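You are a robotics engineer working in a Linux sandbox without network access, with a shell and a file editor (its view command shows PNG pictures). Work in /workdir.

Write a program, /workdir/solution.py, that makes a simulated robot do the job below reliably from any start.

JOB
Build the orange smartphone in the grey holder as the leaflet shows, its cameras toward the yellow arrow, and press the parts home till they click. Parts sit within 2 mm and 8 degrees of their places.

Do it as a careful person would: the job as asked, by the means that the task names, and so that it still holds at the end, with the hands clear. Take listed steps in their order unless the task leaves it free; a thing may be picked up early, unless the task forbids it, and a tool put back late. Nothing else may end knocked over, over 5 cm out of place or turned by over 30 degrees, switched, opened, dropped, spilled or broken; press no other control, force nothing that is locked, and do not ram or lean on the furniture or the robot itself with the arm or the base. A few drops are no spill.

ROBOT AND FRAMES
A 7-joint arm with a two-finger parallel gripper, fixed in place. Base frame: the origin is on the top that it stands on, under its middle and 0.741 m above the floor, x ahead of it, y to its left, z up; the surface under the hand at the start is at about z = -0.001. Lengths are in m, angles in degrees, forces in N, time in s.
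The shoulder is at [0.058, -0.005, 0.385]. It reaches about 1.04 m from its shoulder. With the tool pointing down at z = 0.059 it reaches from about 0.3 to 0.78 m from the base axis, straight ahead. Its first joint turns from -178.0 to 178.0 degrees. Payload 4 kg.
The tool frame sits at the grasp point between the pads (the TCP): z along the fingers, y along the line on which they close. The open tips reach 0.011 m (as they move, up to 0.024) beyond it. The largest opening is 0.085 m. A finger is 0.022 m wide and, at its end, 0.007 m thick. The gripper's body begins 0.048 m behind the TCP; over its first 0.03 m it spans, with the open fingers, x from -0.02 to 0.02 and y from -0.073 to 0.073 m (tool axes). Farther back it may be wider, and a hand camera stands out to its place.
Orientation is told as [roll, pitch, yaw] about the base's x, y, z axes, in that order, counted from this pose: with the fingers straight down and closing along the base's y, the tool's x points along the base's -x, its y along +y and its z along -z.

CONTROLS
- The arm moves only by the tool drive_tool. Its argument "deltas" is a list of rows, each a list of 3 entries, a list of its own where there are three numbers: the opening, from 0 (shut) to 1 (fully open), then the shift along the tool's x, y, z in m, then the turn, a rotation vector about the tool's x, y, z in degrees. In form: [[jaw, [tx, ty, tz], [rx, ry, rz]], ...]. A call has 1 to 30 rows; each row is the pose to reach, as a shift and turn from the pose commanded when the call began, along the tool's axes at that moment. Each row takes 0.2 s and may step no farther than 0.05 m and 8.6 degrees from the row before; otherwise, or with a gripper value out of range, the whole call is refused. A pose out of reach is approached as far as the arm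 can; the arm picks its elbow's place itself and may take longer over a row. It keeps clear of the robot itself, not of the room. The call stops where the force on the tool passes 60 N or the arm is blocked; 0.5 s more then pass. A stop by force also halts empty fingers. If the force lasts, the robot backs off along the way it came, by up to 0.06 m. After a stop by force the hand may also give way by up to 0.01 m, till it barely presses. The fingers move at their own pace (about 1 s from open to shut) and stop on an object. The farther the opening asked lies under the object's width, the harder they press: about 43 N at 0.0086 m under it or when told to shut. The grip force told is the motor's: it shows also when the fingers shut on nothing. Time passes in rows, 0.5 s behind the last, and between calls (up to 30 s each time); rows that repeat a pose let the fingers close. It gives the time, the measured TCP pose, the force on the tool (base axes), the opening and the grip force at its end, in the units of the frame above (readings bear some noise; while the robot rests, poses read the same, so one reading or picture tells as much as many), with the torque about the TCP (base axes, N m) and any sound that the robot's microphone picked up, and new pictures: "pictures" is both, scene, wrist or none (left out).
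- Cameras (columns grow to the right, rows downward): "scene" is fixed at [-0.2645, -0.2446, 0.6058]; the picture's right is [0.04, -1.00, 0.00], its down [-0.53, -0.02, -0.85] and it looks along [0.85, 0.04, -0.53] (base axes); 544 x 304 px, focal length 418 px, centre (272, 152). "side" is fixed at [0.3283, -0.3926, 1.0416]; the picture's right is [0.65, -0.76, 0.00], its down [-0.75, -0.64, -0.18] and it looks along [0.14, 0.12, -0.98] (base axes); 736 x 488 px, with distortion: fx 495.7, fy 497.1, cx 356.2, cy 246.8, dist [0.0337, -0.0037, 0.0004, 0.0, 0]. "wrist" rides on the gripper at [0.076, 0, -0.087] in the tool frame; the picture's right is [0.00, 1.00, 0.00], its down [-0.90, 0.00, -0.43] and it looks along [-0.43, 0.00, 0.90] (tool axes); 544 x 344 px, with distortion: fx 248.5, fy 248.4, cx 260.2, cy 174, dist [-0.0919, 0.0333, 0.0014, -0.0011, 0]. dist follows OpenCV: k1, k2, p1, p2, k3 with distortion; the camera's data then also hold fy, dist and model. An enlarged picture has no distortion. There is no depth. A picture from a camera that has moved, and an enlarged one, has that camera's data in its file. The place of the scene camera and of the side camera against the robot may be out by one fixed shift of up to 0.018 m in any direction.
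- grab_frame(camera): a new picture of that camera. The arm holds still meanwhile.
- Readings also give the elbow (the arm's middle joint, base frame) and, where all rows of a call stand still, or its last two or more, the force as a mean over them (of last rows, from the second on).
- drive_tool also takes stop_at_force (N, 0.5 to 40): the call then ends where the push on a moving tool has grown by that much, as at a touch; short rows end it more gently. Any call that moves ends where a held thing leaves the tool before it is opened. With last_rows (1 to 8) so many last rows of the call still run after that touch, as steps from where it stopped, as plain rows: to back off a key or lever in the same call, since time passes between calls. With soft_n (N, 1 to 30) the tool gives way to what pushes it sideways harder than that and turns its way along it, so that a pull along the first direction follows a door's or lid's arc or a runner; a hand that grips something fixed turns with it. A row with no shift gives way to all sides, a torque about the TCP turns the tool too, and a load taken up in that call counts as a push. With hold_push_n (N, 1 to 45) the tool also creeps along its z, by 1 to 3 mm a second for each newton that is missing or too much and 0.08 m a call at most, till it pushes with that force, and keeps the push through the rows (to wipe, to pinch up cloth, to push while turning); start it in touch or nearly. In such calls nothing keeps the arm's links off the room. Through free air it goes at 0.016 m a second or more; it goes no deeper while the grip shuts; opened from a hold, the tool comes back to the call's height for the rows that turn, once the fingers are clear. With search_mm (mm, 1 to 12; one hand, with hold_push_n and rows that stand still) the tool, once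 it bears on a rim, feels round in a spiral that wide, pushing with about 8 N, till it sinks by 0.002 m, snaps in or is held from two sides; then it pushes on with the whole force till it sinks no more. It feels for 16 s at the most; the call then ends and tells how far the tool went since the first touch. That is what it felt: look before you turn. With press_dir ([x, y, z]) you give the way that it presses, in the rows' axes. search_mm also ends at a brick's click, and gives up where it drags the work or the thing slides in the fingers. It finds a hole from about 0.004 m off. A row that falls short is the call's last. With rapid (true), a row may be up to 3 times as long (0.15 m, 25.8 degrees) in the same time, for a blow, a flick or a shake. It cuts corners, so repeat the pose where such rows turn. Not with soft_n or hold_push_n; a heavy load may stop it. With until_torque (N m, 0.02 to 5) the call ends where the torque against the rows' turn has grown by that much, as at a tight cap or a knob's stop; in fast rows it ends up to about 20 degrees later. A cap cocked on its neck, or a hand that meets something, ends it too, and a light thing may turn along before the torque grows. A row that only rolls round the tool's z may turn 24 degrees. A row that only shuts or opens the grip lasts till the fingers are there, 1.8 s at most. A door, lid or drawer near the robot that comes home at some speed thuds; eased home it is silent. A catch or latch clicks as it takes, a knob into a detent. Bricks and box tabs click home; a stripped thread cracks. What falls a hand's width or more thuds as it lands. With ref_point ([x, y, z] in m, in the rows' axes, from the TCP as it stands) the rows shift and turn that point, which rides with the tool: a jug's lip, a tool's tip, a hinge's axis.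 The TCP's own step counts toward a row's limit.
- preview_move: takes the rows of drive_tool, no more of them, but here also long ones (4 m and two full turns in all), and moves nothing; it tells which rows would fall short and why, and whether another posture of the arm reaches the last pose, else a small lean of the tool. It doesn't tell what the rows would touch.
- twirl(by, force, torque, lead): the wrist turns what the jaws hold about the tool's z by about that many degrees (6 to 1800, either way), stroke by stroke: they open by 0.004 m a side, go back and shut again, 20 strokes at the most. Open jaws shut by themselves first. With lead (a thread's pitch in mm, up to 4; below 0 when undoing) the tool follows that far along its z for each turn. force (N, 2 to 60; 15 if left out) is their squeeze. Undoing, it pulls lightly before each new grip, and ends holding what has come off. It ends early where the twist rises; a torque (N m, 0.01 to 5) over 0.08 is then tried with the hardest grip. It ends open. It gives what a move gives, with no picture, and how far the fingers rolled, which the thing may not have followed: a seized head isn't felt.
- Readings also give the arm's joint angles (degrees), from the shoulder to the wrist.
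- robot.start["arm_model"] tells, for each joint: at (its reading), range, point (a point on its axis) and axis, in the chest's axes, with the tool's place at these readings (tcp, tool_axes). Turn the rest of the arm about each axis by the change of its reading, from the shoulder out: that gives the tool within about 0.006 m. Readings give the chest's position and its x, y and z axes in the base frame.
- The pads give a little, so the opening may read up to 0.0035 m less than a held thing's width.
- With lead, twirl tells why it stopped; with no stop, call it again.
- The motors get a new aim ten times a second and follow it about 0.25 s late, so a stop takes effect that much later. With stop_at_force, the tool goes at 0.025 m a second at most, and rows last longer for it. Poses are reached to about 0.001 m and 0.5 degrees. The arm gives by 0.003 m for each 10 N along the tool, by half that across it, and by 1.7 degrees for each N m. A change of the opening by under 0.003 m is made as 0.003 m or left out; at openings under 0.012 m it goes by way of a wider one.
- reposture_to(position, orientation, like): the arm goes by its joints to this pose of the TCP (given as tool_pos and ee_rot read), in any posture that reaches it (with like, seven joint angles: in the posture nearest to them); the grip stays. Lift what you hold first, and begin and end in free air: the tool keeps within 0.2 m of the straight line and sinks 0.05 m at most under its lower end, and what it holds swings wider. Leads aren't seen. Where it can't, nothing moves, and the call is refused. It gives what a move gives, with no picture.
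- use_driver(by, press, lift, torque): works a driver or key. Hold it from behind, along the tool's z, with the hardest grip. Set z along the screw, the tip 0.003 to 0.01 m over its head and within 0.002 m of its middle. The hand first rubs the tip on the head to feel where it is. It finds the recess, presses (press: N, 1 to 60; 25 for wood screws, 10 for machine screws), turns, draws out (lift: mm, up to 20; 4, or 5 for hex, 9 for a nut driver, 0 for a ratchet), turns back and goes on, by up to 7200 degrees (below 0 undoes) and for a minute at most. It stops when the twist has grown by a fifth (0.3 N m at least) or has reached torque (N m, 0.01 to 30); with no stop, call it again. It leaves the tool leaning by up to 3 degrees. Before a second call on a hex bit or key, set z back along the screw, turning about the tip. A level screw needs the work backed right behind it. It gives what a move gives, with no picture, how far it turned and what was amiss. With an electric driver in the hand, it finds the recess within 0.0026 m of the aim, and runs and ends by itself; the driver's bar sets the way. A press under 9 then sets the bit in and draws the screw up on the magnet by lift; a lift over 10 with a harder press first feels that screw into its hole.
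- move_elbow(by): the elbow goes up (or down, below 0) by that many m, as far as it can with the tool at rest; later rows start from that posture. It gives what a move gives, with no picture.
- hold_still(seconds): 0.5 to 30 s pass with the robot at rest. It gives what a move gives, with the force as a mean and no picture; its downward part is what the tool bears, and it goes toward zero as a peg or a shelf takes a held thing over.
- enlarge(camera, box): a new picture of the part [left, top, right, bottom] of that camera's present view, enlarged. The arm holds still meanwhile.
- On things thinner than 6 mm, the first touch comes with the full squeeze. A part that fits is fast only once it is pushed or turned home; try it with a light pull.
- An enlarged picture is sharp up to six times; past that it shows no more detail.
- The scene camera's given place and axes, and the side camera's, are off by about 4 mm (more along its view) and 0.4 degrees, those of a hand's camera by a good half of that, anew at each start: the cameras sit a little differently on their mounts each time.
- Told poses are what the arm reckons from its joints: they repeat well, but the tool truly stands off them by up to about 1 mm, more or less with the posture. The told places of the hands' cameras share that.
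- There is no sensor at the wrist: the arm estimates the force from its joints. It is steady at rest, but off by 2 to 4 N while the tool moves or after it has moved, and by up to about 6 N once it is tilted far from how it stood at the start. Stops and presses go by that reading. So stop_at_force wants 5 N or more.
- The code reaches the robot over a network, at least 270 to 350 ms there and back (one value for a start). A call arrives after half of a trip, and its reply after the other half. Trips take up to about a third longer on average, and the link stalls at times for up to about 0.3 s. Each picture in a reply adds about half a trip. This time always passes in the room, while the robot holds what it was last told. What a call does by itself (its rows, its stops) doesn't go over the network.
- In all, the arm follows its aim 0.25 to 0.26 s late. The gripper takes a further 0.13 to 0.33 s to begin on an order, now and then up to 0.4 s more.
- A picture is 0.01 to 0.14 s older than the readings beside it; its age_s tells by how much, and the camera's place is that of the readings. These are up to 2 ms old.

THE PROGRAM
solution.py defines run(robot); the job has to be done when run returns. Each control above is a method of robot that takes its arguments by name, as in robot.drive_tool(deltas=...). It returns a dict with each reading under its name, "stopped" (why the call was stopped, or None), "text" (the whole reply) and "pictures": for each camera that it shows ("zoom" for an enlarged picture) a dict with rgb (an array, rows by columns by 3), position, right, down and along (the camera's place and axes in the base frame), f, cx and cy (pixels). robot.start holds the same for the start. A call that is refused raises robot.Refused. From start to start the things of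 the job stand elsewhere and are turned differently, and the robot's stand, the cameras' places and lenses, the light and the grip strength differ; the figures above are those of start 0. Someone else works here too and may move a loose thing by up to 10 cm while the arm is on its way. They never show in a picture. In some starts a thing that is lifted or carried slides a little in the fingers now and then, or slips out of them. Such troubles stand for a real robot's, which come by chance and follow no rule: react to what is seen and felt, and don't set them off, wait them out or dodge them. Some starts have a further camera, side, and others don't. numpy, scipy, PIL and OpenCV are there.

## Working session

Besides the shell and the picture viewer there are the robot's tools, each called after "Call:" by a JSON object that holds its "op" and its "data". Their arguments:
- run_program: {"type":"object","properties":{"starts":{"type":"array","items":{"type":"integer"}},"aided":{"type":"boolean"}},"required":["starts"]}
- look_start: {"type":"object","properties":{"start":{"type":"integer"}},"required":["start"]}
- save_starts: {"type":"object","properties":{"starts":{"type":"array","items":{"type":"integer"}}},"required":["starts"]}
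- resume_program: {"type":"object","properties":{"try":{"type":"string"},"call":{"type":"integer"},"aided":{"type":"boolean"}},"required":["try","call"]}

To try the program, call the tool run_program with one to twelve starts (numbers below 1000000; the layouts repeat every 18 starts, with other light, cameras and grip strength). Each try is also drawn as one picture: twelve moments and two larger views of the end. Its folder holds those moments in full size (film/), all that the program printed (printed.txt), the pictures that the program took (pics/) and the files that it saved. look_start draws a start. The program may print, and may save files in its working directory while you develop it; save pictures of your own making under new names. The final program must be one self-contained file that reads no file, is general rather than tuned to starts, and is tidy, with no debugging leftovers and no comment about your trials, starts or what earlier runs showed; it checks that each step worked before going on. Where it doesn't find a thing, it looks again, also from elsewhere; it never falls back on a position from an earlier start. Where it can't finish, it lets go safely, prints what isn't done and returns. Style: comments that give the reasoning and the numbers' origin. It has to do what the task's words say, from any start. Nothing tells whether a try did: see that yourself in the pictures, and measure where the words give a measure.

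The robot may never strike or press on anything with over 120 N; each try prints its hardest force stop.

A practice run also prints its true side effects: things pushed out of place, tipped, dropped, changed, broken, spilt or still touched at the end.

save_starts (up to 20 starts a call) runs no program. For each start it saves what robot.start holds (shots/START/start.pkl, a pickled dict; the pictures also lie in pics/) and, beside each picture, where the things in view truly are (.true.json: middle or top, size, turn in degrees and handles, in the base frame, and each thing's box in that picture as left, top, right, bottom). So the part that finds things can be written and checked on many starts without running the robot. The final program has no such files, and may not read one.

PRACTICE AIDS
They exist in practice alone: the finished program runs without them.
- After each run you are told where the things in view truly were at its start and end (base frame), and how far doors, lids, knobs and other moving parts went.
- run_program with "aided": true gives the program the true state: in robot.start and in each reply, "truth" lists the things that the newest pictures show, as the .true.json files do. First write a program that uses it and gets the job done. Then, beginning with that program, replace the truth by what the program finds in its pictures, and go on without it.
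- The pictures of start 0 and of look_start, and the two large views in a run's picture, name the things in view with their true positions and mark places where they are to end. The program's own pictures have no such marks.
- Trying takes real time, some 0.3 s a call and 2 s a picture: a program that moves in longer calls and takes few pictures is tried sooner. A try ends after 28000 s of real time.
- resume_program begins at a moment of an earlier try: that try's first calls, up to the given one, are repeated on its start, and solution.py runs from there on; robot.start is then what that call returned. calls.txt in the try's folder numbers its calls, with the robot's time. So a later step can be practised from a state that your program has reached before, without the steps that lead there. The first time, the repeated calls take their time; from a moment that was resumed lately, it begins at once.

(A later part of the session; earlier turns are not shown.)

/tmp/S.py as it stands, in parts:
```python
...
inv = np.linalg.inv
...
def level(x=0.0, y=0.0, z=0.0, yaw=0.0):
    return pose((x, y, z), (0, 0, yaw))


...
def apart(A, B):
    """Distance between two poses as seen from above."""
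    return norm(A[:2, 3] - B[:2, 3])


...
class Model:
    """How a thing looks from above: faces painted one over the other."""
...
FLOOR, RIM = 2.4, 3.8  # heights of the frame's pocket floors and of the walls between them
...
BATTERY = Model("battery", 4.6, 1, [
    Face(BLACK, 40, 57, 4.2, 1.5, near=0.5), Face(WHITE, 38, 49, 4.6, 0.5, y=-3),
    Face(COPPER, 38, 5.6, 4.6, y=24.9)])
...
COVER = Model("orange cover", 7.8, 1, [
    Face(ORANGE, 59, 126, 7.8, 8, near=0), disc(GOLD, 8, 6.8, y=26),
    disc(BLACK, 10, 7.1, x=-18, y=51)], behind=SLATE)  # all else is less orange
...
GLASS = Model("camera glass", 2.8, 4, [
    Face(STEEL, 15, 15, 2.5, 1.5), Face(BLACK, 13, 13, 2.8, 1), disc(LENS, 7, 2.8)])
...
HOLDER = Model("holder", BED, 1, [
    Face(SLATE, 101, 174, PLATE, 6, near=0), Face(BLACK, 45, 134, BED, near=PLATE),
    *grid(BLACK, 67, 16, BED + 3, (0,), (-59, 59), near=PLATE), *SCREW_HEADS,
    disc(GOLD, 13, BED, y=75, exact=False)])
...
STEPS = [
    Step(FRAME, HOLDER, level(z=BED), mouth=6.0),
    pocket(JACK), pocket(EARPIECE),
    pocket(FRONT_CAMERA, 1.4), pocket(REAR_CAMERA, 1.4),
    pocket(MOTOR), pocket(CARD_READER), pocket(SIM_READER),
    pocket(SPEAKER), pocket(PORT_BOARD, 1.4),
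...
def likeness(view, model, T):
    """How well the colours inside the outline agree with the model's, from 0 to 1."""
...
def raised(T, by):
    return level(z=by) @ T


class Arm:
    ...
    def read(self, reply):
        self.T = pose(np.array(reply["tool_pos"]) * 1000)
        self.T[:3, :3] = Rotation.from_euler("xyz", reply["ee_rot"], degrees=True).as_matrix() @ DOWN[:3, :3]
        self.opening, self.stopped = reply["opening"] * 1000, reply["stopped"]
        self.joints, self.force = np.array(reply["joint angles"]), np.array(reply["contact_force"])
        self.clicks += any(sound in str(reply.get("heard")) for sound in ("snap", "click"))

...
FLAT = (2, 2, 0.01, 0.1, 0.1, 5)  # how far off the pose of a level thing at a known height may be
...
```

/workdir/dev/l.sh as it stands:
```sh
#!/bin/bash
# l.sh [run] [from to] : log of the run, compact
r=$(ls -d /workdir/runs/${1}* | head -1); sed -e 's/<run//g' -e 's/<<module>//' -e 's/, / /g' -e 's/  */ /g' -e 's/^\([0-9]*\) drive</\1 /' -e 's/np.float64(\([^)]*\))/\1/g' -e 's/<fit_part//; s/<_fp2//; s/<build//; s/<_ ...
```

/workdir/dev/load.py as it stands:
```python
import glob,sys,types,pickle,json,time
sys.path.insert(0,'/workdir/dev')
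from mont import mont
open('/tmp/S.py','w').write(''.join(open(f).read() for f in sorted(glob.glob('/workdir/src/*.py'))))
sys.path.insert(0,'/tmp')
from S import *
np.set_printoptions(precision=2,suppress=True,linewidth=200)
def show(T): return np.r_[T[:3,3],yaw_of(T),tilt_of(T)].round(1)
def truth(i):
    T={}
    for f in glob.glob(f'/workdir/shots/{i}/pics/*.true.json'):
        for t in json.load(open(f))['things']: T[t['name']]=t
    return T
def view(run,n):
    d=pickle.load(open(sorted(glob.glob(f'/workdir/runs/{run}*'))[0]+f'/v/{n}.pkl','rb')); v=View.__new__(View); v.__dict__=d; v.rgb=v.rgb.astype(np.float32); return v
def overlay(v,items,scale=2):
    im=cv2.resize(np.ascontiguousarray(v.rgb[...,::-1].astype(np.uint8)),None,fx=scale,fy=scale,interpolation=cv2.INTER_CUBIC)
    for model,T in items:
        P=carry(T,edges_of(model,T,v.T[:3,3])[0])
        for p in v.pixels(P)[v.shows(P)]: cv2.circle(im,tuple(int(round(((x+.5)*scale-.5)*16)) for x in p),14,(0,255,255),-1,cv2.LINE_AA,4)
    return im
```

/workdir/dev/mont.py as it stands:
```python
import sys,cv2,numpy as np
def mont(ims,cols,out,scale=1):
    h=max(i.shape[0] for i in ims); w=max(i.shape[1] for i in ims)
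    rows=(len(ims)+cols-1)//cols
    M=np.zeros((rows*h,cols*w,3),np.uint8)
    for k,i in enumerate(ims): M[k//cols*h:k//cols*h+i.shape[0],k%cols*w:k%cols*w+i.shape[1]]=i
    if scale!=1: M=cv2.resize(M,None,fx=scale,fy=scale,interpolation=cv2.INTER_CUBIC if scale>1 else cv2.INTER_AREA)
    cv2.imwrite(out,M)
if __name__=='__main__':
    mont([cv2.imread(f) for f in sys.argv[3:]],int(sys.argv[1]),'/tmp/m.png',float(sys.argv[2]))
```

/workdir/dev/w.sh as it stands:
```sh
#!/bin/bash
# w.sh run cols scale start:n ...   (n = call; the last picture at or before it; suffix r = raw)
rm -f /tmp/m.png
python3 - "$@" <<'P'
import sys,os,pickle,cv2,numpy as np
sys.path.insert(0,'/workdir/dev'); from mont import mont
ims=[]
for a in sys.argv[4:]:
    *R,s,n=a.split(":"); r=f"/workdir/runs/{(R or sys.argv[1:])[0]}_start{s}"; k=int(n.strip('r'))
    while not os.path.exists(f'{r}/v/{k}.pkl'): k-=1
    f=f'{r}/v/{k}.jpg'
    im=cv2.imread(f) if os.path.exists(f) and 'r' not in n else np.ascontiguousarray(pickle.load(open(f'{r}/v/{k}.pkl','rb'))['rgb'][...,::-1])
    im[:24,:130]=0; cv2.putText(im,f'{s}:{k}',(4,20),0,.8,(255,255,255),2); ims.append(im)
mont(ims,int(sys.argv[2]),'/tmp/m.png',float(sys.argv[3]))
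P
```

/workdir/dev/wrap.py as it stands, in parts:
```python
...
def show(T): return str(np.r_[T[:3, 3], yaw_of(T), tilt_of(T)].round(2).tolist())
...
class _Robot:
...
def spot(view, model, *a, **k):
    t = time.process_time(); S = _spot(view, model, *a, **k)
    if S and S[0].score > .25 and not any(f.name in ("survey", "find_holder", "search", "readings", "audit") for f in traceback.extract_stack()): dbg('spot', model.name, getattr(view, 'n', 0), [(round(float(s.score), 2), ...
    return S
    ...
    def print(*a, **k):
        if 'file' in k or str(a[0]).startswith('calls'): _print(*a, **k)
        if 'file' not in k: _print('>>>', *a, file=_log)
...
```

```bash
cd /workdir && grep "TEST\|>>>\|Error\|heard" runs/038_start5/log.txt | cut -c1-220
```

```text
   # TEST 7 26 [([0.0, 6.9], 0.9), ([-1.1, 6.6], 1.4), ([0.9, 6.4], 1.3), ([0.1, 6.2], 2.0)] [0.2 0.1] [0.24, 0.14, 6.21, 0.25, 0.29]
   # TEST 6 38 [([0.5, 6.6], 1.3), ([-0.7, 6.3], 0.9), ([1.5, 6.3], 0.1), ([0.5, 6.1], 0.0)] [0.  0.4] [0.17, 0.46, 6.13, 0.18, 0.1]
   # TEST 5.5 52 [([0.1, 5.7], 1.0), ([-0.7, 5.5], 1.0), ([1.2, 5.3], 0.4), ([0.1, 5.1], 0.8)] [0.1 0.2] [0.24, 0.14, 5.14, -0.39, 0.05]
   # TEST 5 65 [([0.2, 4.9], 1.2), ([-0.6, 4.8], 1.4), ([0.9, 4.9], 0.6), ([0.6, 5.2], 0.2)] [-0.3  0.3] [-0.08, 0.56, 5.16, 0.04, 0.19]
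   # TEST 4.5 80 [([0.0, 4.5], 1.0), ([-0.7, 4.2], 1.2), ([1.0, 4.4], 1.1), ([0.2, 4.1], 1.2)] [-0.1  0.2] [-0.14, 0.22, 4.07, 0.04, 0.29]
   # TEST 4 94 [([0.1, 3.5], 0.3), ([-0.7, 3.4], 1.2), ([1.4, 3.7], 0.1), ([0.3, 3.4], 0.9)] [ 0.2 -0.4] [0.32, 0.35, 3.39, -0.01, 0.2]
   # TEST 3.5 108 [([0.4, 3.5], 0.2), ([-0.3, 3.5], 1.7), ([1.2, 3.5], 1.1), ([0.4, 3.2], 1.5)] [0.1 0.4] [0.52, 0.43, 3.2, -0.05, 0.18]
   # TEST 5 123 [([0.3, 4.4], 1.5), ([-0.6, 4.3], 1.2), ([0.7, 4.5], 0.6), ([-0.2, 4.4], 1.5)] [-0.  0.] [0.54, -0.18, 4.41, 0.35, 0.39]
   # TEST drop 129 [0.22, 0.65, 1.41, 0.12, 0.0]
   # TEST 5 148 [] [ 0.  -0.3] [-0.03, -0.5, 4.81, -0.1, 0.21]
   # TEST drop 154 [0.47, 0.83, 1.41, -0.46, 0.0]
   # TEST 5 177 [] [ 0.3 -0. ] [-0.18, 0.11, 5.11, -0.05, 0.16]
   # TEST drop 183 [0.69, 0.4, 1.41, -0.11, 0.0]
   # TEST 6 204 [] [-0.3 -0.1] [-0.29, 0.23, 6.21, 0.11, 0.3]
   # TEST drop 210 [0.22, 0.21, 1.41, 0.09, 0.0]
   # TEST 7 228 [] [ 0.1 -0. ] [-0.07, -0.04, 6.91, -0.13, 0.45]
   # TEST drop 234 [0.23, 0.39, 1.41, -0.12, 0.0]
>>> 
>>> calls 234 real 296 cpu 19
```

```bash
cd /workdir && dev/l.sh 034_start16 473 566 | grep "RES\|locate\|let_go\|>>>" | cut -c1-150 | head -42; dev/l.sh 034_start5 540 566 | grep "RES\|locate\|let_go\|spot" | cut -c1-150
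```

```text
 # RES ====== charging port board call 473 real 755
 # RES plan charging port board 0 [342.15 122.67 -0.89 8.99 0.0] (w 8.8 yaw 90 shift -7.5 lean 0 foot 0 turn 0 doubts 0)
 # RES examine 475 0 [343.65 124.47 4.79 9.04 0.0]
 # RES plan charging port board 0 [343.65 124.47 4.79 9.04 0.0] (w 15 yaw 180 shift 0.0 lean 0 foot 0 turn 0 doubts 0)
 # RES examine 477 0 [343.0 124.22 4.2 9.09 0.0]
 # RES plan charging port board 0 [343.0 124.22 4.2 9.09 0.0] (w 15 yaw 180 shift 0.0 lean 0 foot 0 turn 0 doubts 0)
 # RES hold 486 [-0.18 0.12 -0.16] [-0.44 -0.17 -1.12] o 15.1
 # fit locate frame [486] [590.78 265.22 18.15 -2.38 0.05] d [ 0.28 -0.13 0. ] [ 0. 0.05 -0.11] share 0.82
 # RES hold 489 [-0.2 0.11 -0.16] [-0.43 0.04 -1.02] o 14.9
 # fit locate frame [489] [591.37 265.59 18.15 -2.26 0.0] d [ 0.58 0.4 -0. ] [0. 0. 0.12] share 0.58
 # RES hold 491 [-0.18 0.11 -0.16] [-0.42 0.17 -0.98] o 14.9
 # fit locate frame [491] [591.6 265.45 18.15 -2.22 0.0] d [ 0.23 -0.14 -0. ] [-0. 0. 0.04] share 0.78
 # RES hold 493 [-0.22 0.11 -0.16] [-0.26 0.07 -1.09] o 14.9
 # fit locate frame [493] [591.64 265.53 18.15 -2.32 0.0] d [ 0.04 0.09 -0. ] [-0. 0. -0.1] share 0.84
494 grip<let_go<place 1 t 963.8 [579.2 215.9 46.6] [-0.2 0.1 178.7] F [0.7 0.9 1.9] o 18.7 0.0 
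495 let_go<place 5 t 965.7 [579.4 215.8 57.4] [-0.2 0.1 178.7] F [1.0 2.0 1.7] o 18.7 0.1 
 # fit locate frame [497] [591.58 265.13 18.15 -2.19 0.04] d [-0.04 -0.4 0. ] [-0. 0.04 0.13] share 0.62
 # RES inspect 497 charging port board [-2.07 1.66 1.4 1.37 0.0]
 # RES feel 500 z 25.96 off -0.19
 # RES nudge 502
 # fit locate frame [504] [591.64 265.45 18.15 -2.15 0.03] d [0.05 0.32 0. ] [0.01 0.02 0.04] share 0.72
 # RES inspect 504 charging port board [-2.27 2.69 1.4 1.12 0.0]
 # RES feel 507 z 25.76 off -0.39
 # RES nudge 510
 # fit locate frame [512] [591.09 264.74 18.16 -2.46 0.03] d [-0.53 -0.73 0. ] [-0.01 0.03 -0.3 ] share 0.61
 # RES inspect 512 charging port board [-2.21 3.12 1.4 1.11 0.0]
 # RES feel 515 z 25.76 off -0.39
 # RES nudge 518
 # fit locate frame [520] [591.24 264.86 18.16 -2.36 0.03] d [0.14 0.13 0. ] [0. 0.03 0.1 ] share 0.71
 # RES inspect 520 charging port board [-2.09 3.35 1.4 0.77 0.0]
 # RES feel 523 z 25.86 off -0.29
 # RES nudge 526
 # fit locate frame [528] [591.62 264.79 18.16 -2.36 0.02] d [ 0.38 -0.05 0. ] [-0. 0.02 -0. ] share 0.63
 # RES inspect 528 charging port board [-1.96 3.65 1.4 0.46 0.0]
 # RES feel 531 z 26.06 off -0.09
 # RES nudge 534
>>> the charging port board does not go home as it lies
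 # RES ====== charging port board call 535 real 880
 # RES plan charging port board 0 [577.25 219.0 21.96 -1.9 0.0] (w 8.8 yaw 90 shift -7.5 lean 0 foot 0 turn 0 doubts 0)
 # RES examine 537 0 [577.42 219.63 21.72 -2.66 0.0]
 # RES plan charging port board 0 [577.42 219.63 21.72 -2.66 0.0] (w 8.8 yaw 90 shift -7.5 lean 0 foot 0 turn 0 doubts 0)
>>> the charging port board does not sit in the fingers
 # spot small shield 544 [(0.78 [382.06 -52.05 36.41 -133.17 0.47]) (0.65 [379.07 -49.26 36.42 -133.2 0.34])] 0.0s
 # RES hold 544 [-0.32 -0.19 0.25] [ 0.11 -0.46 -0.37] o 16.0
 # fit locate main board [544] [390.57 -44.08 24.65 -133.2 0.0] d [-0.66 0.08 -0. ] [-0. -0. -0.34] share 1.00
 # spot small shield 546 [(0.83 [383.28 -52.35 29.51 -133.14 0.36]) (0.66 [386.18 -55.09 29.49 -133.36 0.41])] 0.0s
 # RES hold 546 [-0.33 -0.18 0.25] [ 0.06 -0.33 -0.34] o 16.0
 # fit locate main board [546] [390.64 -44.14 24.65 -133.06 0.03] d [-0.01 0.09 0. ] [ 0. -0.03 0.14] share 0.95
 # spot small shield 548 [(0.82 [383.41 -52.06 29.8 -133.04 0.26]) (0.69 [380.45 -49.32 29.81 -132.69 0.26])] 0.0s
 # RES hold 548 [-0.34 -0.19 0.25] [ 0.03 -0.24 -0.24] o 16.0
 # fit locate main board [548] [390.73 -44.13 24.65 -133.08 0.01] d [-0.06 0.06 -0. ] [ 0. -0.01 -0.02] share 0.96
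549 grip<let_go<place 1 t 1098.5 [379.6 -56.5 52.1] [-0.2 0.0 -132.8] F [0.3 0.4 1.0] o 20.1 0.2 
550 let_go<place 5 t 1100.4 [379.9 -56.4 63.7] [-0.1 0.0 -132.8] F [0.3 -0.5 -1.0] o 20.1 0.0 
 # spot small shield 552 [(0.5 [385.78 -50.02 27.65 -133.56 0.0]) (0.0 [383.96 -48.01 27.65 -133.09 0.0])] 0.1s
 # fit locate main board [552] [390.8 -44.6 24.65 -132.98 0.01] d [ 0.29 0.37 -0. ] [-0. 0.01 0.09] share 0.98
 # RES inspect 552 small shield [-3.61 0.02 1.2 -0.58 0.0]
 # RES feel 555 z 30.36 off -0.08
 # RES nudge 557
 # spot small shield 559 [(0.48 [385.2 -50.18 27.65 -133.13 0.0]) (0.21 [382.77 -52.73 27.65 -133.06 0.0])] 0.1s
 # fit locate main board [559] [390.14 -44.83 24.65 -133.15 0.01] d [ 0.62 -0.32 -0. ] [-0. 0.01 -0.17] share 0.99
 # RES inspect 559 small shield [-3.72 0.05 1.2 0.02 0.0]
 # RES feel 562 z 30.36 off -0.08
 # RES nudge 565
```

```bash
cd /workdir && dev/w.sh 034 4 0.85 16:493 16:497 16:528 16:554r 5:548 5:552 5:559r 5:592r
```

```text
(no output)
```

View /tmp/m.png

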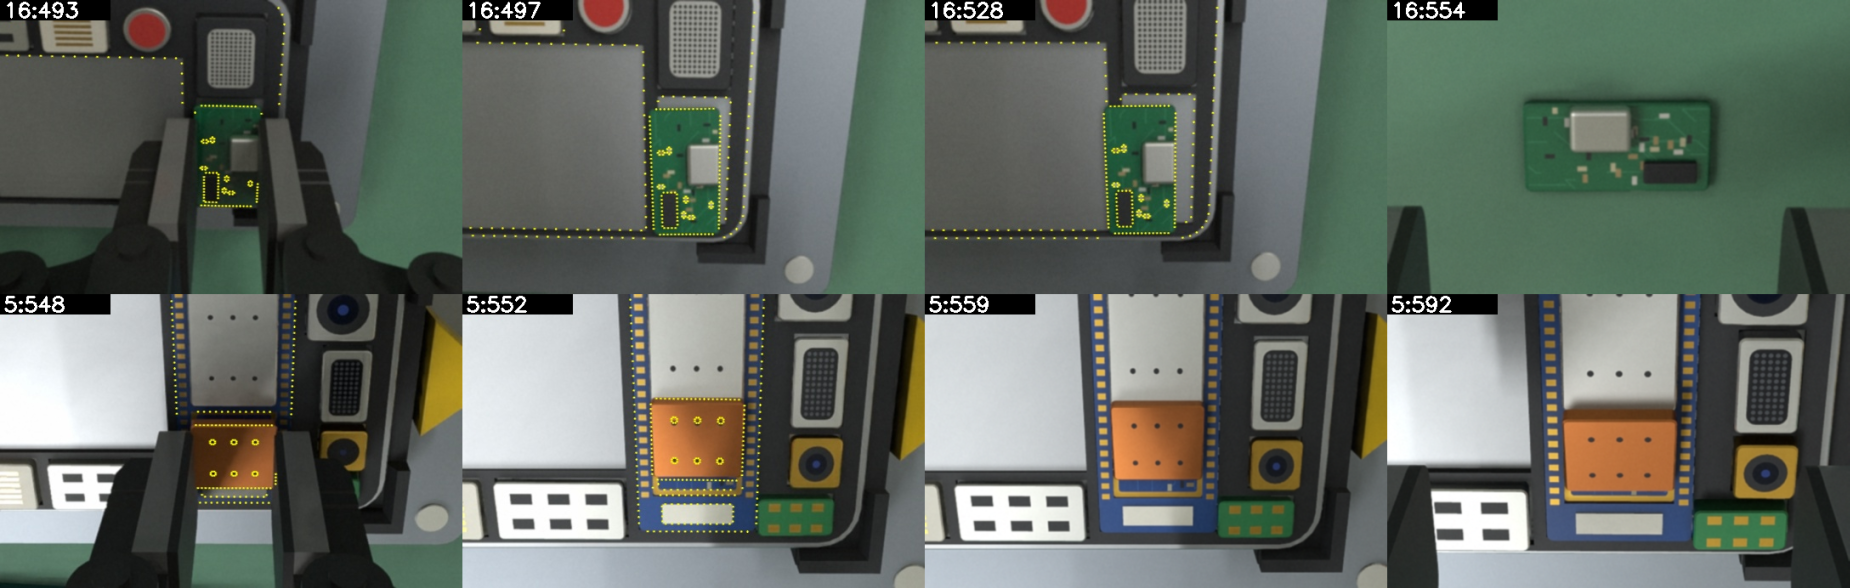

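```bash
cd /workdir && dev/w.sh 034 4 0.85 0:748 0:776 0:794 14:1575 10:652 10:665 10:692 10:746r; dev/l.sh 034_start0 748 754 | cut -c1-160; dev/l.sh 034_start10 652 659 | cut -c1-160; dev/l.sh 034_start14 1575 1581 | cut -c1-160
```

```text
748 look<examine<g<approach<pick {box: [175 114 346 222]}
 # readings 748 [(0.96 0 [624.65 -423.47 2.79 -16.68 4.33]) (0.96 0 [624.66 -423.47 2.77 -16.69 4.33])]
 # RES examine 748 0 [624.65 -423.47 2.79 -16.68 4.33]
 # RES plan wide bracket 0 [624.65 -423.47 2.79 -16.68 4.33] (w 21 yaw 0 shift 0.0 lean 0 foot 0 turn tip-4 doubts 0)
749 follow<pick 7 t 1504.8 [624.4 -423.7 31.5] [0.0 0.1 -16.6] F [1.0 2.1 1.3] o 26.5 0.2 
750 touch<pick 22 {stop_at_force: 6.0} t 1507.6 [624.5 -423.8 27.4] [0.1 0.1 -16.5] F [-0.7 2.4 2.2] o 26.5 0.1 row 10 
751 jog<settle<pick 6 t 1509.7 [624.5 -423.7 27.7] [0.0 0.1 -16.5] F [-0.5 0.7 0.9] o 26.5 0.1 
752 grip<pick 1 t 1511.3 [624.5 -423.8 27.7] [0.0 0.1 -16.5] F [-0.6 0.5 0.7] o 22.4 0.1 
753 grip<pick 1 t 1513.2 [626.2 -423.5 31.2] [0.0 0.1 -16.5] F [-0.9 2.3 3.4] o 11.2 0.0 row 1: the held thing left the tool; th 
>>> the arm stopped in row 1: the held thing left the tool; the commanded pose is now the measured one
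754 grip<recover<attempt 1 t 1514.7 [625.8 -423.8 30.7] [0.0 0.1 -16.5] F [-0.9 1.2 2.2] o 26.5 0.0 
652 look<examine<g<approach<pick {box: [167 118 357 239]}
 # readings 652 [(0.98 0 [334.04 -275.72 8.05 -128.42 1.94]) (0.98 0 [334.04 -275.72 8.05 -128.42 1.94])]
 # RES examine 652 0 [334.04 -275.72 8.05 -128.42 1.94]
 # RES plan wide bracket 0 [334.04 -275.72 8.05 -128.42 1.94] (w 21 yaw 0 shift 0.0 lean 0 foot 0 turn tip2 doubts 2)
653 follow<pick 7 t 1241.2 [333.3 -275.0 35.6] [0.5 -0.1 -128.2] F [-2.5 0.2 0.1] o 26.0 0.1 
654 touch<pick 22 {stop_at_force: 6.0} t 1244.7 [333.4 -275.0 26.0] [0.4 -0.1 -128.2] F [-0.9 1.5 0.7] o 26.5 0.1 row 14 
655 jog<settle<pick 8 t 1247.1 [334.2 -275.4 26.3] [0.5 -0.1 -128.2] F [-2.5 -0.2 -0.8] o 26.0 0.0 
656 grip<pick 1 t 1248.6 [334.1 -275.3 26.2] [0.5 -0.1 -128.2] F [-2.6 -0.2 -0.8] o 22.3 0.1 
657 grip<pick 1 t 1250.0 [334.1 -275.3 26.7] [0.5 -0.2 -128.2] F [-2.6 0.0 2.4] o 20.7 47.0 
658 pick<attempt 9 t 1252.6 [333.8 -275.6 69.8] [0.5 -0.2 -128.2] F [-2.9 1.4 -2.4] o 20.7 46.6 
659 follow<travel<lay_aside 10 t 1257.9 [232.5 -368.2 70.4] [-0.4 1.9 -145.2] F [-0.4 0.1 -0.1] o 20.7 47.0 [-86 51 -29 113 46 28 59] 
1575 look<examine<g<approach<pick {box: [180 142 336 241]}
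 # readings 1575 [(0.85 0 [378.76 -53.97 24.96 -134.12 2.08]) (0.84 0 [378.76 -53.97 24.96 -134.12 2.08])]
 # fit examine wide bracket [1575] [379.08 -54.33 24.52 -134.07 0.25] d [ 0.04 0.47 -0.44] [-0.25 0.02 0.05] share 0.78
 # RES examine 1575 0 [379.08 -54.33 24.52 -134.07 0.0]
 # RES plan wide bracket 0 [379.08 -54.33 24.52 -134.07 0.0] (w 53.2 yaw 90 shift 0.0 lean 0 foot 0 turn 0 doubts 1)
1576 follow<pick 7 t 2918.3 [379.1 -54.5 48.5] [-0.2 0.0 -44.2] F [-1.4 -0.9 2.3] o 58.5 0.0 {stops so far: 1 the hardest at 60 N}
1577 touch<pick 22 {stop_at_force: 6.0} t 2923.5 [379.1 -54.2 27.8] [-0.2 0.0 -44.2] F [-2.0 -0.7 2.6] o 58.7 0.8 {stops so far: 1 the hardest at 60 N}
 # fit pick wide bracket [1575] [379.14 -54.42 24.3 -134.11 0.29] d [ 0.02 -0.02 0. ] [-0.29 0.03 -0.04] share 0.77
1578 jog<settle<pick 6 t 2925.5 [378.8 -54.6 44.7] [-0.2 0.0 -44.2] F [-1.4 0.0 0.8] o 58.7 0.5 {stops so far: 1 the hardest at 60 N}
1579 grip<pick 1 t 2926.7 [378.8 -54.5 44.5] [-0.2 0.1 -44.3] F [-1.3 -0.6 2.1] o 58.7 17.4 {stops so far: 1 the hardest at 60 N}
1580 grip<pick 1 t 2928.1 [378.5 -55.4 44.4] [-0.3 0.0 -44.3] F [-1.6 -2.5 3.1] o 58.7 41.7 {stops so far: 1 the hardest at 60 N}
>>> the fingers missed the wide bracket
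1581 grip<recover<attempt 1 t 2929.8 [378.7 -54.6 44.9] [-0.1 0.1 -44.3] F [-2.5 -0.7 2.5] o 58.5 0.1 {stops so far: 1 the hardest at 60 N}
```

View /tmp/m.png

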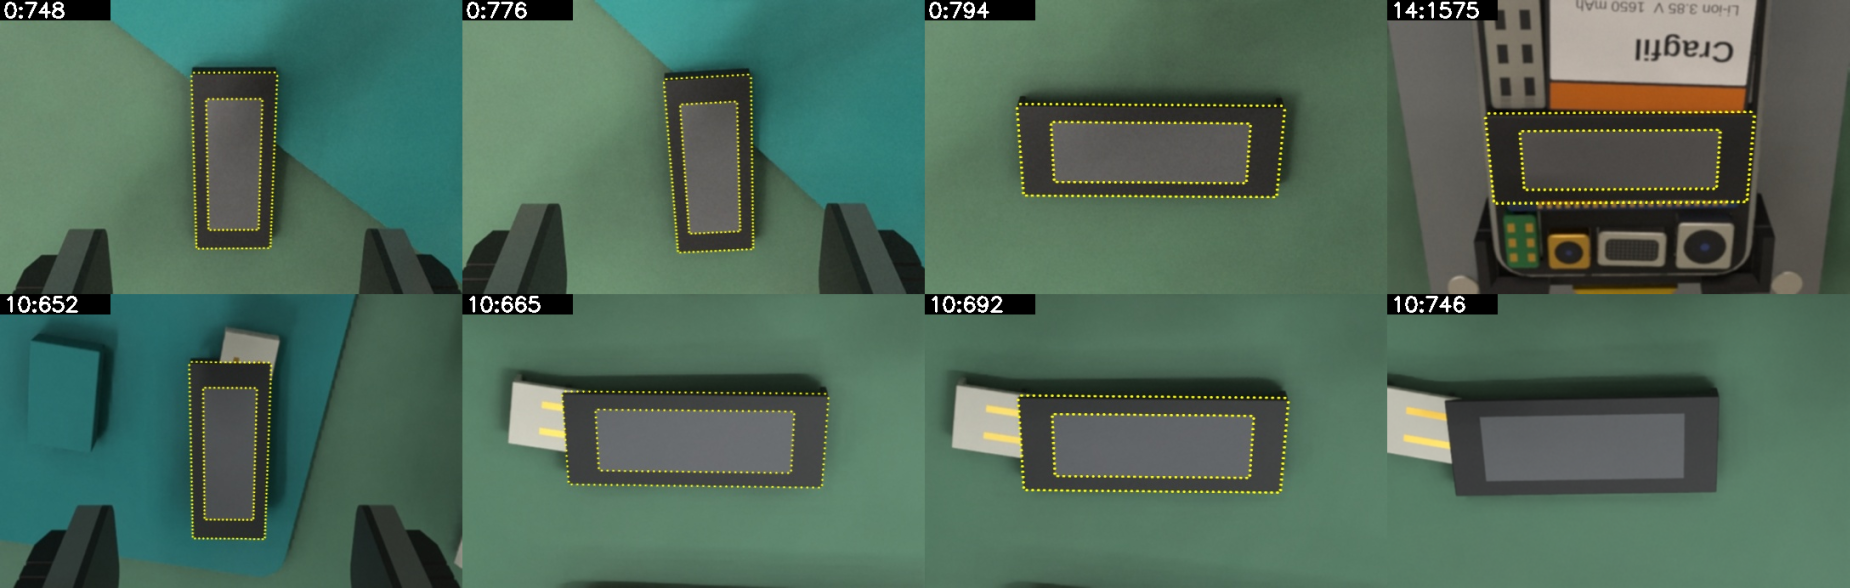

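```bash
cd /workdir && dev/l.sh 034_start12 596 612 | cut -c1-150| grep -v "spot"; echo; dev/l.sh 034_start12 711 742 | grep -v "spot\|readings\|fit \|plan\|jog" | cut -c1-150 | tail -12; echo; dev/l.sh 034_start14 626 634 | cut -c1-150 | grep -v spot;  dev/l.sh 034_start14 668 674 | cut -c1-150 | grep -v spot; dev/l.sh 034_start10 663 759 | grep "grip<pick" | cut -c1-120
```

```text
596 jog<settle<place 9 t 1181.6 [327.3 -109.8 42.4] [0.4 0.1 133.3] F [-0.9 -2.0 -0.1] o 40.0 32.2 
597 jog<settle<place 9 t 1184.2 [328.3 -111.0 42.1] [0.4 0.2 133.3] F [1.2 -3.3 -0.3] o 40.3 32.6 
598 jog<settle<place 9 t 1186.8 [327.9 -111.4 42.2] [0.4 0.2 133.3] F [0.9 -4.2 0.2] o 40.3 33.1 
599 jog<settle<place 9 t 1189.4 [328.0 -111.3 42.6] [0.4 0.2 133.3] F [1.1 -4.2 0.8] o 40.3 32.3 
600 jog<settle<place 9 t 1192.0 [327.0 -109.6 42.3] [0.4 0.0 133.3] F [-0.5 -1.2 2.4] o 40.3 32.3 
601 jog<settle<place 9 t 1194.6 [328.0 -111.0 41.8] [0.4 0.1 133.3] F [0.9 -1.9 2.2] o 40.3 32.8 
602 jog<settle<place 6 t 1196.6 [327.6 -110.8 42.8] [0.4 0.0 133.3] F [-0.4 0.8 -0.1] o 40.3 32.4 
603 look<place<attempt {box: [109 110 399 293]}
 # RES hold 603 [ 0.11 0.42 -0. ] [-0.23 0.26 -0.09] o 40.3
 # fit locate frame [603] [330.34 -123.38 14.32 -136.99 0.0] d [ 0.12 -0.08 -0. ] [ 0. -0. -0.36] share 0.44
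604 grip<let_go<place 1 t 1198.8 [327.9 -111.3 42.7] [0.4 0.2 133.3] F [-0.9 -0.2 0.7] o 44.0 0.1 
605 let_go<place 5 t 1200.7 [327.8 -110.8 56.3] [0.4 0.2 133.3] F [-1.5 -1.2 0.4] o 44.0 0.0 
606 follow<travel<travel<look_down_on 7 t 1202.9 [297.2 -79.1 79.6] [0.0 -0.2 133.3] F [-0.6 -1.5 0.1] o 0.0 20.7 [-21 41 -3 144 -24 -5 -4] 
607 look<look_down_on<inspect<g<seat_part {box: [136 27 375 178]}
608 look<examine<g<inspect {box: [127 20 384 182]}
 # readings 608 []
>>> the battery is not where it was
609 follow<move<recover<attempt 4 t 1207.5 [297.0 -79.1 91.7] [0.0 -0.2 133.3] F [-0.8 -1.0 -0.1] o 0.0 21.6 
 # RES ====== battery call 609 real 955
610 follow<travel<oversee<tiles 19 t 1212.2 [337.3 -114.2 310.2] [-0.2 0.2 67.7] F [0.5 -1.1 0.6] o 0.0 21.2 [7 6 33 121 -4 54 -85] 
611 look<oversee<tiles<search {box: [0 0 544 344]}
612 look<tiles<search {box: [144 20 388 174]}

723 grip<pick 1 t 1446.6 [329.1 -112.7 42.7] [-0.1 -0.4 133.3] F [0.6 0.1 -0.6] o 40.0 38.7 
724 pick<attempt 7 t 1448.8 [328.7 -112.8 62.4] [-0.1 -0.4 133.3] F [-0.4 0.0 -2.6] o 40.0 38.8 
725 follow<travel<travel<place 6 t 1450.8 [327.9 -111.3 62.4] [-0.1 -0.4 132.8] F [0.1 -0.7 -2.3] o 40.0 38.7 [-23 44 0 136 33 0 -57] 
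726 follow<move<travel<travel 4 t 1452.4 [327.4 -111.4 49.6] [0.0 -0.5 133.3] F [-0.7 -0.2 0.7] o 40.0 38.2 [-22 47 2 136 33 -3 -56] 
727 look<place<attempt {box: [115 106 393 282]}
 # RES hold 727 [ 0.47 0.68 -0.18] [ 1.39 0.32 -0.27] o 40.0
735 look<place<attempt {box: [113 111 399 291]}
 # RES hold 735 [-0.15 0.66 -0.18] [ 1.28 -0.25 0.06] o 40.0
>>> the arm stopped in row 2: the held thing left the tool; the commanded pose is now the measured one
741 follow<move<recover<attempt 4 t 1484.8 [327.5 -109.5 62.4] [0.3 -1.2 133.0] F [0.7 -1.8 1.4] o 31.7 0.1 
 # RES ====== battery call 741 real 1267
742 follow<travel<oversee<tiles 20 t 1489.6 [338.2 -113.2 310.2] [0.0 -0.2 67.7] F [-0.7 -1.5 2.0] o 0.0 32.0 [-46 8 -26 119 4 54 -94] 

626 jog<settle<place 9 t 1205.2 [355.9 -22.4 48.5] [0.1 0.3 136.8] F [0.9 -3.7 1.0] o 40.0 35.1 
627 look<place<attempt {box: [120 113 399 290]}
 # RES hold 627 [ 0.11 0.12 -0.22] [-0.37 0.11 -0.11] o 40.0
 # fit locate frame [627] [359.14 -34.37 20.51 -133.04 0.01] d [-0.08 0.09 -0. ] [ 0.01 -0.01 0.02] share 0.69
628 jog<place 9 t 1208.3 [355.9 -22.4 48.4] [0.1 0.3 136.8] F [0.0 -2.3 0.9] o 40.0 34.9 
629 look<place<attempt {box: [119 113 399 290]}
 # RES hold 629 [ 0.11 0.05 -0.22] [-0.37 0.2 -0.08] o 40.0
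 # fit locate frame [629] [359.12 -34.33 20.51 -133.02 0.02] d [-0.02 -0.04 -0. ] [ 0.01 -0.01 0.02] share 0.67
630 grip<let_go<place 1 t 1210.2 [355.4 -22.0 48.1] [0.1 0.3 136.8] F [-1.6 -1.2 0.9] o 44.0 0.0 
631 let_go<place 5 t 1212.0 [354.9 -22.4 61.8] [0.1 0.3 136.8] F [-1.4 -1.6 1.0] o 44.0 0.0 
632 follow<travel<travel<look_down_on 7 t 1214.2 [323.7 8.4 86.4] [0.1 0.2 136.8] F [-1.3 -0.7 0.8] o 0.0 33.9 [2 39 0 141 -26 -1 -19] 
633 look<look_down_on<inspect<g<seat_part {box: [146 34 374 177]}
634 look<examine<g<inspect {box: [137 27 382 182]}
 # readings 634 [(0.47 0 [356.19 -23.18 25.15 -133.42 0.24]) (0.46 0 [356.19 -23.18 25.15 -133.42 0.24])]
 # fit examine battery [634] [356.18 -23.17 25.1 -133.43 0.05] d [-0. -0.01 -0.05] [ 0.05 -0.01 -0. ] share 0.46
 # RES examine 634 0 [356.18 -23.17 25.1 -133.43 0.0]
>>> the battery does not lie flat at its seat
668 jog<settle<place 9 t 1293.3 [356.4 -23.4 48.9] [0.7 -0.8 -43.9] F [-6.2 2.2 3.1] o 40.0 41.4 
669 look<place<attempt {box: [122 113 399 288]}
 # RES hold 669 [-0.43 -0.4 -0.25] [-1.08 -0.65 -0.32] o 40.0
 # fit locate frame [669] [359.92 -35.26 20.5 -134.29 0.01] d [ 0.02 0.18 -0. ] [-0. -0.01 0.05] share 0.84
670 jog<place 9 t 1296.3 [356.3 -23.5 49.0] [0.7 -0.8 -43.9] F [-6.7 3.4 0.3] o 40.0 41.4 
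671 jog<settle<place 9 t 1298.9 [356.3 -23.5 48.9] [0.8 -0.8 -43.9] F [-7.6 4.2 3.8] o 40.0 41.2 
672 jog<settle<place 9 t 1301.6 [358.8 -25.7 52.5] [0.7 -1.2 -43.9] F [1.4 -4.7 10.5] o 28.8 0.7 row 9: the force on the tool passed its {stops so far
>>> the arm stopped in row 9: the force on the tool passed its limit at 60 N (the readings are from after the stop); the commanded pose is now the mea
673 follow<move<recover<attempt 4 t 1303.2 [357.1 -23.4 65.5] [0.8 -0.7 -43.9] F [-2.5 -1.3 0.3] o 32.0 0.2 {stops so far: 1 the hardest at 60 N}
674 follow<move<recover<attempt 4 t 1304.8 [358.0 -26.3 68.7] [0.9 -1.4 -43.9] F [-1.0 -0.5 0.9] o 32.0 0.1 {stops so far: 1 the hardest at 60 N}
 # RES ====== battery call 674 real 1042
672 grip<pick 1 t 1286.5 [233.8 -368.9 23.5] [1.7 0.0 125.5] F [-1.4 1.3 -0.7] o 55.2 0.1 
673 grip<pick 1 t 1288.3 [233.9 -368.8 24.9] [1.7 0.0 125.5] F [-2.0 1.4 4.1] o 44.4 0.8 
683 grip<pick 1 t 1311.0 [227.4 -370.7 22.7] [-0.1 0.2 33.1] F [-1.5 1.2 -0.1] o 22.3 0.0 
684 grip<pick 1 t 1312.6 [227.5 -370.5 24.1] [-0.2 0.4 33.1] F [-1.1 1.0 4.0] o 20.7 49.5 
696 grip<pick 1 t 1340.7 [234.4 -368.7 22.5] [0.0 -0.1 129.7] F [-0.5 -0.4 0.2] o 54.5 0.0 
697 grip<pick 1 t 1346.5 [234.3 -370.0 25.1] [0.2 0.1 129.7] F [-1.7 -2.0 4.6] o 44.9 0.4 
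709 grip<pick 1 t 1371.8 [235.8 -371.8 22.7] [0.0 -0.2 130.2] F [-1.1 -0.6 -2.2] o 54.7 0.1 
710 grip<pick 1 t 1373.8 [237.0 -372.6 26.8] [0.2 0.2 130.5] F [-1.1 -1.1 1.0] o 44.4 0.0 row 1: the held thing left the
719 grip<pick 1 t 1392.2 [237.0 -367.6 22.7] [0.0 0.0 130.7] F [-1.7 -0.6 0.2] o 54.7 0.2 
720 grip<pick 1 t 1398.0 [236.7 -368.8 25.1] [0.2 0.2 130.6] F [-3.4 0.0 4.8] o 44.9 0.8 
741 grip<pick 1 t 1443.7 [236.0 -380.2 22.4] [0.0 -0.1 132.6] F [-1.9 -0.5 -1.7] o 54.7 0.0 
742 grip<pick 1 t 1445.9 [237.0 -381.3 25.3] [-0.3 0.5 132.6] F [-1.4 -0.1 -0.3] o 44.9 0.2 row 1: the held thing left t
755 grip<pick 1 t 1472.2 [242.5 -376.1 22.9] [0.0 0.2 133.6] F [-0.5 0.6 -2.4] o 54.7 0.1 
756 grip<pick 1 t 1478.0 [242.4 -377.6 25.2] [0.4 0.0 133.6] F [-2.5 1.1 5.7] o 44.9 0.5 
```

```bash
cd /workdir/dev && cat > aud.py <<'E'
from load import *
import re,collections,os
M={m.name:m for m in [HOLDER]+[x.part for x in STEPS]}
def events(run):
    """yields (kind, call, frame pose, names placed so far, current part)"""
    F=None; done=[]; cur=None
    for l in open(f'/workdir/runs/{run}/log.txt'):
        if m:=re.match(r'\s*# RES ====== (.*) call',l):
            if cur and m[1]!=cur and cur not in done: done.append(cur)
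            cur=m[1]
        if m:=re.match(r'\s*# fit locate frame \[\d+\] \[(.*?)\]',l): F=level(*eval(m[1])[:4])
        if (m:=re.match(r'(\d+) look<_look2<(look_down_on<audit|look_down_on<inspect|place)',l)) and F is not None: yield m[2].split('<')[-1],int(m[1]),F,list(done),cur
if __name__=='__main__':
    R=collections.defaultdict(list)
    for s in (0,5,10,12,14,16):
        for kind,n,F,done,cur in events(f'034_start{s}'):
            if cur=='battery': break
            if kind!='audit': continue
            v=view(f'034_start{s}',n)
            for st in STEPS[1:]:
                if st.proud: continue
                S=[x for x in spot(v,st.part,F@st.seat,3,6,FLAT) if apart(x.T,F@st.seat)<2]
                R[st.part.name,st.part.name in done+[cur]].append(S[0].score if S else 0)
    for k,x in sorted(R.items()): print(k,len(x),np.percentile(x,[0,5,25,50,75,95,100]))
E
python3 aud.py; cd ..; python3 - <<'E'
import re,glob,collections,numpy as np
R=collections.defaultdict(list);H=collections.defaultdict(list)
for f in glob.glob('runs/034*/log.txt'):
    L=open(f).read().split('\n')
    for a,b in zip(L,L[1:]):
        if (m:=re.match(r'\s*# spot (.*) \d+ \[\(([\d.]+)',b)):
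            if 'inspect' in a: R[m[1]].append(float(m[2]))
            if 'place' in a: H[m[1]].append(float(m[2]))
for k,x in R.items(): print(k[:12],len(x),np.percentile(x,[0,25,50,100]).round(2),'held',np.percentile(H[k],[0,25,50]).round(2))
E
```

```text
('earpiece', False) 6 [0.   0.   0.   0.   0.   0.11 0.15]
('earpiece', True) 66 [0.95 0.95 0.98 0.99 1.   1.   1.  ]
('headphone jack', True) 72 [0.84 0.86 0.89 0.91 0.95 0.98 0.99]
('loudspeaker', False) 42 [0.   0.09 0.17 0.26 0.34 0.46 0.5 ]
('loudspeaker', True) 30 [0.63 0.69 0.82 0.89 0.95 0.97 0.98]
('memory card reader', False) 30 [0.64 0.65 0.67 0.69 0.72 0.78 0.78]
('memory card reader', True) 42 [0.82 0.88 0.93 0.95 0.98 0.99 1.  ]
('sim reader', False) 36 [0.   0.   0.   0.   0.07 0.13 0.15]
('sim reader', True) 36 [0.94 0.95 0.98 1.   1.   1.   1.  ]
('vibration motor', False) 24 [0.   0.   0.   0.   0.01 0.13 0.15]
('vibration motor', True) 48 [0.66 0.71 0.88 0.97 0.99 0.99 0.99]
frame 6 [0.68 0.73 0.8  0.84] held [0.68 0.73 0.76]
headphone ja 9 [0.94 0.96 0.97 0.98] held [0.63 0.72 0.75]
earpiece 7 [0.87 0.94 0.96 0.99] held [0.83 0.86 0.88]
front camera 6 [0.91 0.92 0.92 0.93] held [0.74 0.84 0.87]
rear camera 6 [0.87 0.88 0.88 0.9 ] held [0.66 0.7  0.73]
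vibration mo 6 [0.84 0.96 1.   1.  ] held [0.54 0.59 0.63]
memory card  6 [0.77 0.9  0.92 0.97] held [0.61 0.76 0.8 ]
sim reader 7 [0.97 0.98 1.   1.  ] held [0.71 0.86 0.94]
loudspeaker 6 [0.74 0.82 0.86 0.94] held [0.69 0.78 0.86]
charging por 11 [0.82 0.91 0.92 0.94] held [0.55 0.6  0.7 ]
main board 6 [0.85 0.87 0.89 0.91] held [0.39 0.54 0.59]
large shield 6 [0.87 0.94 0.98 1.  ] held [0.68 0.84 0.89]
small shield 11 [0.48 0.5  0.8  1.  ] held [0.71 0.77 0.81]
battery 12 [0.26 0.54 0.63 0.9 ] held [0.64 0.7  0.74]
wide bracket 12 [0.83 0.89 0.92 0.94] held [0.75 0.82 0.85]
narrow brack 7 [0.91 0.94 0.95 0.99] held [0.66 0.76 0.79]
orange cover 15 [0.41 0.78 0.82 0.9 ] held [0.59 0.72 0.76]
fingerprint  10 [0.99 1.   1.   1.  ] held [0.36 0.43 0.46]
camera glass 5 [0.55 0.56 0.57 0.62] held [0.45 0.52 0.62]
```

```bash
cd /workdir/dev && cat > /tmp/b.py <<'E'
import sys; sys.path.insert(0,'/workdir/dev')
from aud import *
ims=[]
B2=Model("battery",4.6,1,BATTERY.faces,rim=False)
for s in (0,5,10,12,14,16):
    seen=set()
    for kind,n,F,done,cur in events(f'034_start{s}'):
        if kind=='inspect' and cur in('battery','camera glass') and cur not in seen:
            seen.add(cur); v=view(f'034_start{s}',n); st=[x for x in STEPS if x.part.name==cur][0]
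            seat=F@(level(z=FLOOR) if st.base is COVER else np.eye(4))@st.seat
            for mod in ([BATTERY,B2] if cur=='battery' else [GLASS]):
                S=spot(v,mod,raised(seat,st.proud),10,25,FLAT)[0]
                print(s,n,cur,round(S.score,2),'like %.2f'%likeness(v,mod,S.T),show(inv(seat)@S.T),end=' | ')
            print(); 
            if s in (12,5): ims.append(overlay(v,[(st.part,S.T)],1))
mont(ims,4,'/tmp/m.png',.85)
E
python3 /tmp/b.py
```

```text
0 635 battery 0.67 like 0.96 [ 0.4  0.5  1.4 -0.1  0.1] | 0 635 battery 0.96 like 0.96 [ 0.4  0.5  1.4 -0.1  0.1] | 
0 998 camera glass 0.62 like 0.62 [-0.2 -0.2  1.  -0.   0.1] | 
5 714 battery 0.78 like 0.96 [-0.1  0.2  1.4 -0.2  0.1] | 5 714 battery 0.94 like 0.96 [-0.1  0.2  1.4 -0.2  0.1] | 
5 2735 camera glass 0.56 like 0.56 [-0.2  0.   1.  -0.2  0. ] | 
10 633 battery 0.63 like 0.97 [1.2 0.9 1.4 0.1 0.2] | 10 633 battery 0.97 like 0.97 [1.2 0.9 1.4 0.1 0.2] | 
10 2429 camera glass 0.6 like 0.60 [ 0.9  0.1  1.  -0.1  0.1] | 
12 607 battery 0.33 like 0.98 [0.5 1.2 1.4 0.2 0.2] | 12 607 battery 0.98 like 0.98 [0.5 1.2 1.4 0.2 0.2] | 
12 2409 camera glass 0.55 like 0.55 [0.2 0.8 1.  0.  0.1] | 
14 633 battery 0.26 like 0.73 [ 0.3 -5.6  1.4 -0.4  0. ] | 14 633 battery 0.96 like 0.96 [ 0.4  0.6  1.4 -0.5  0.2] | 
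16 750 battery 0.58 like 0.91 [-0.4  0.5  1.4  0.1  0.2] | 16 750 battery 0.77 like 0.90 [-0.3  0.5  1.4  0.   0.1] | 
16 1093 camera glass 0.61 like 0.61 [-0.3  0.   1.  -2.7  0.1] | 
```

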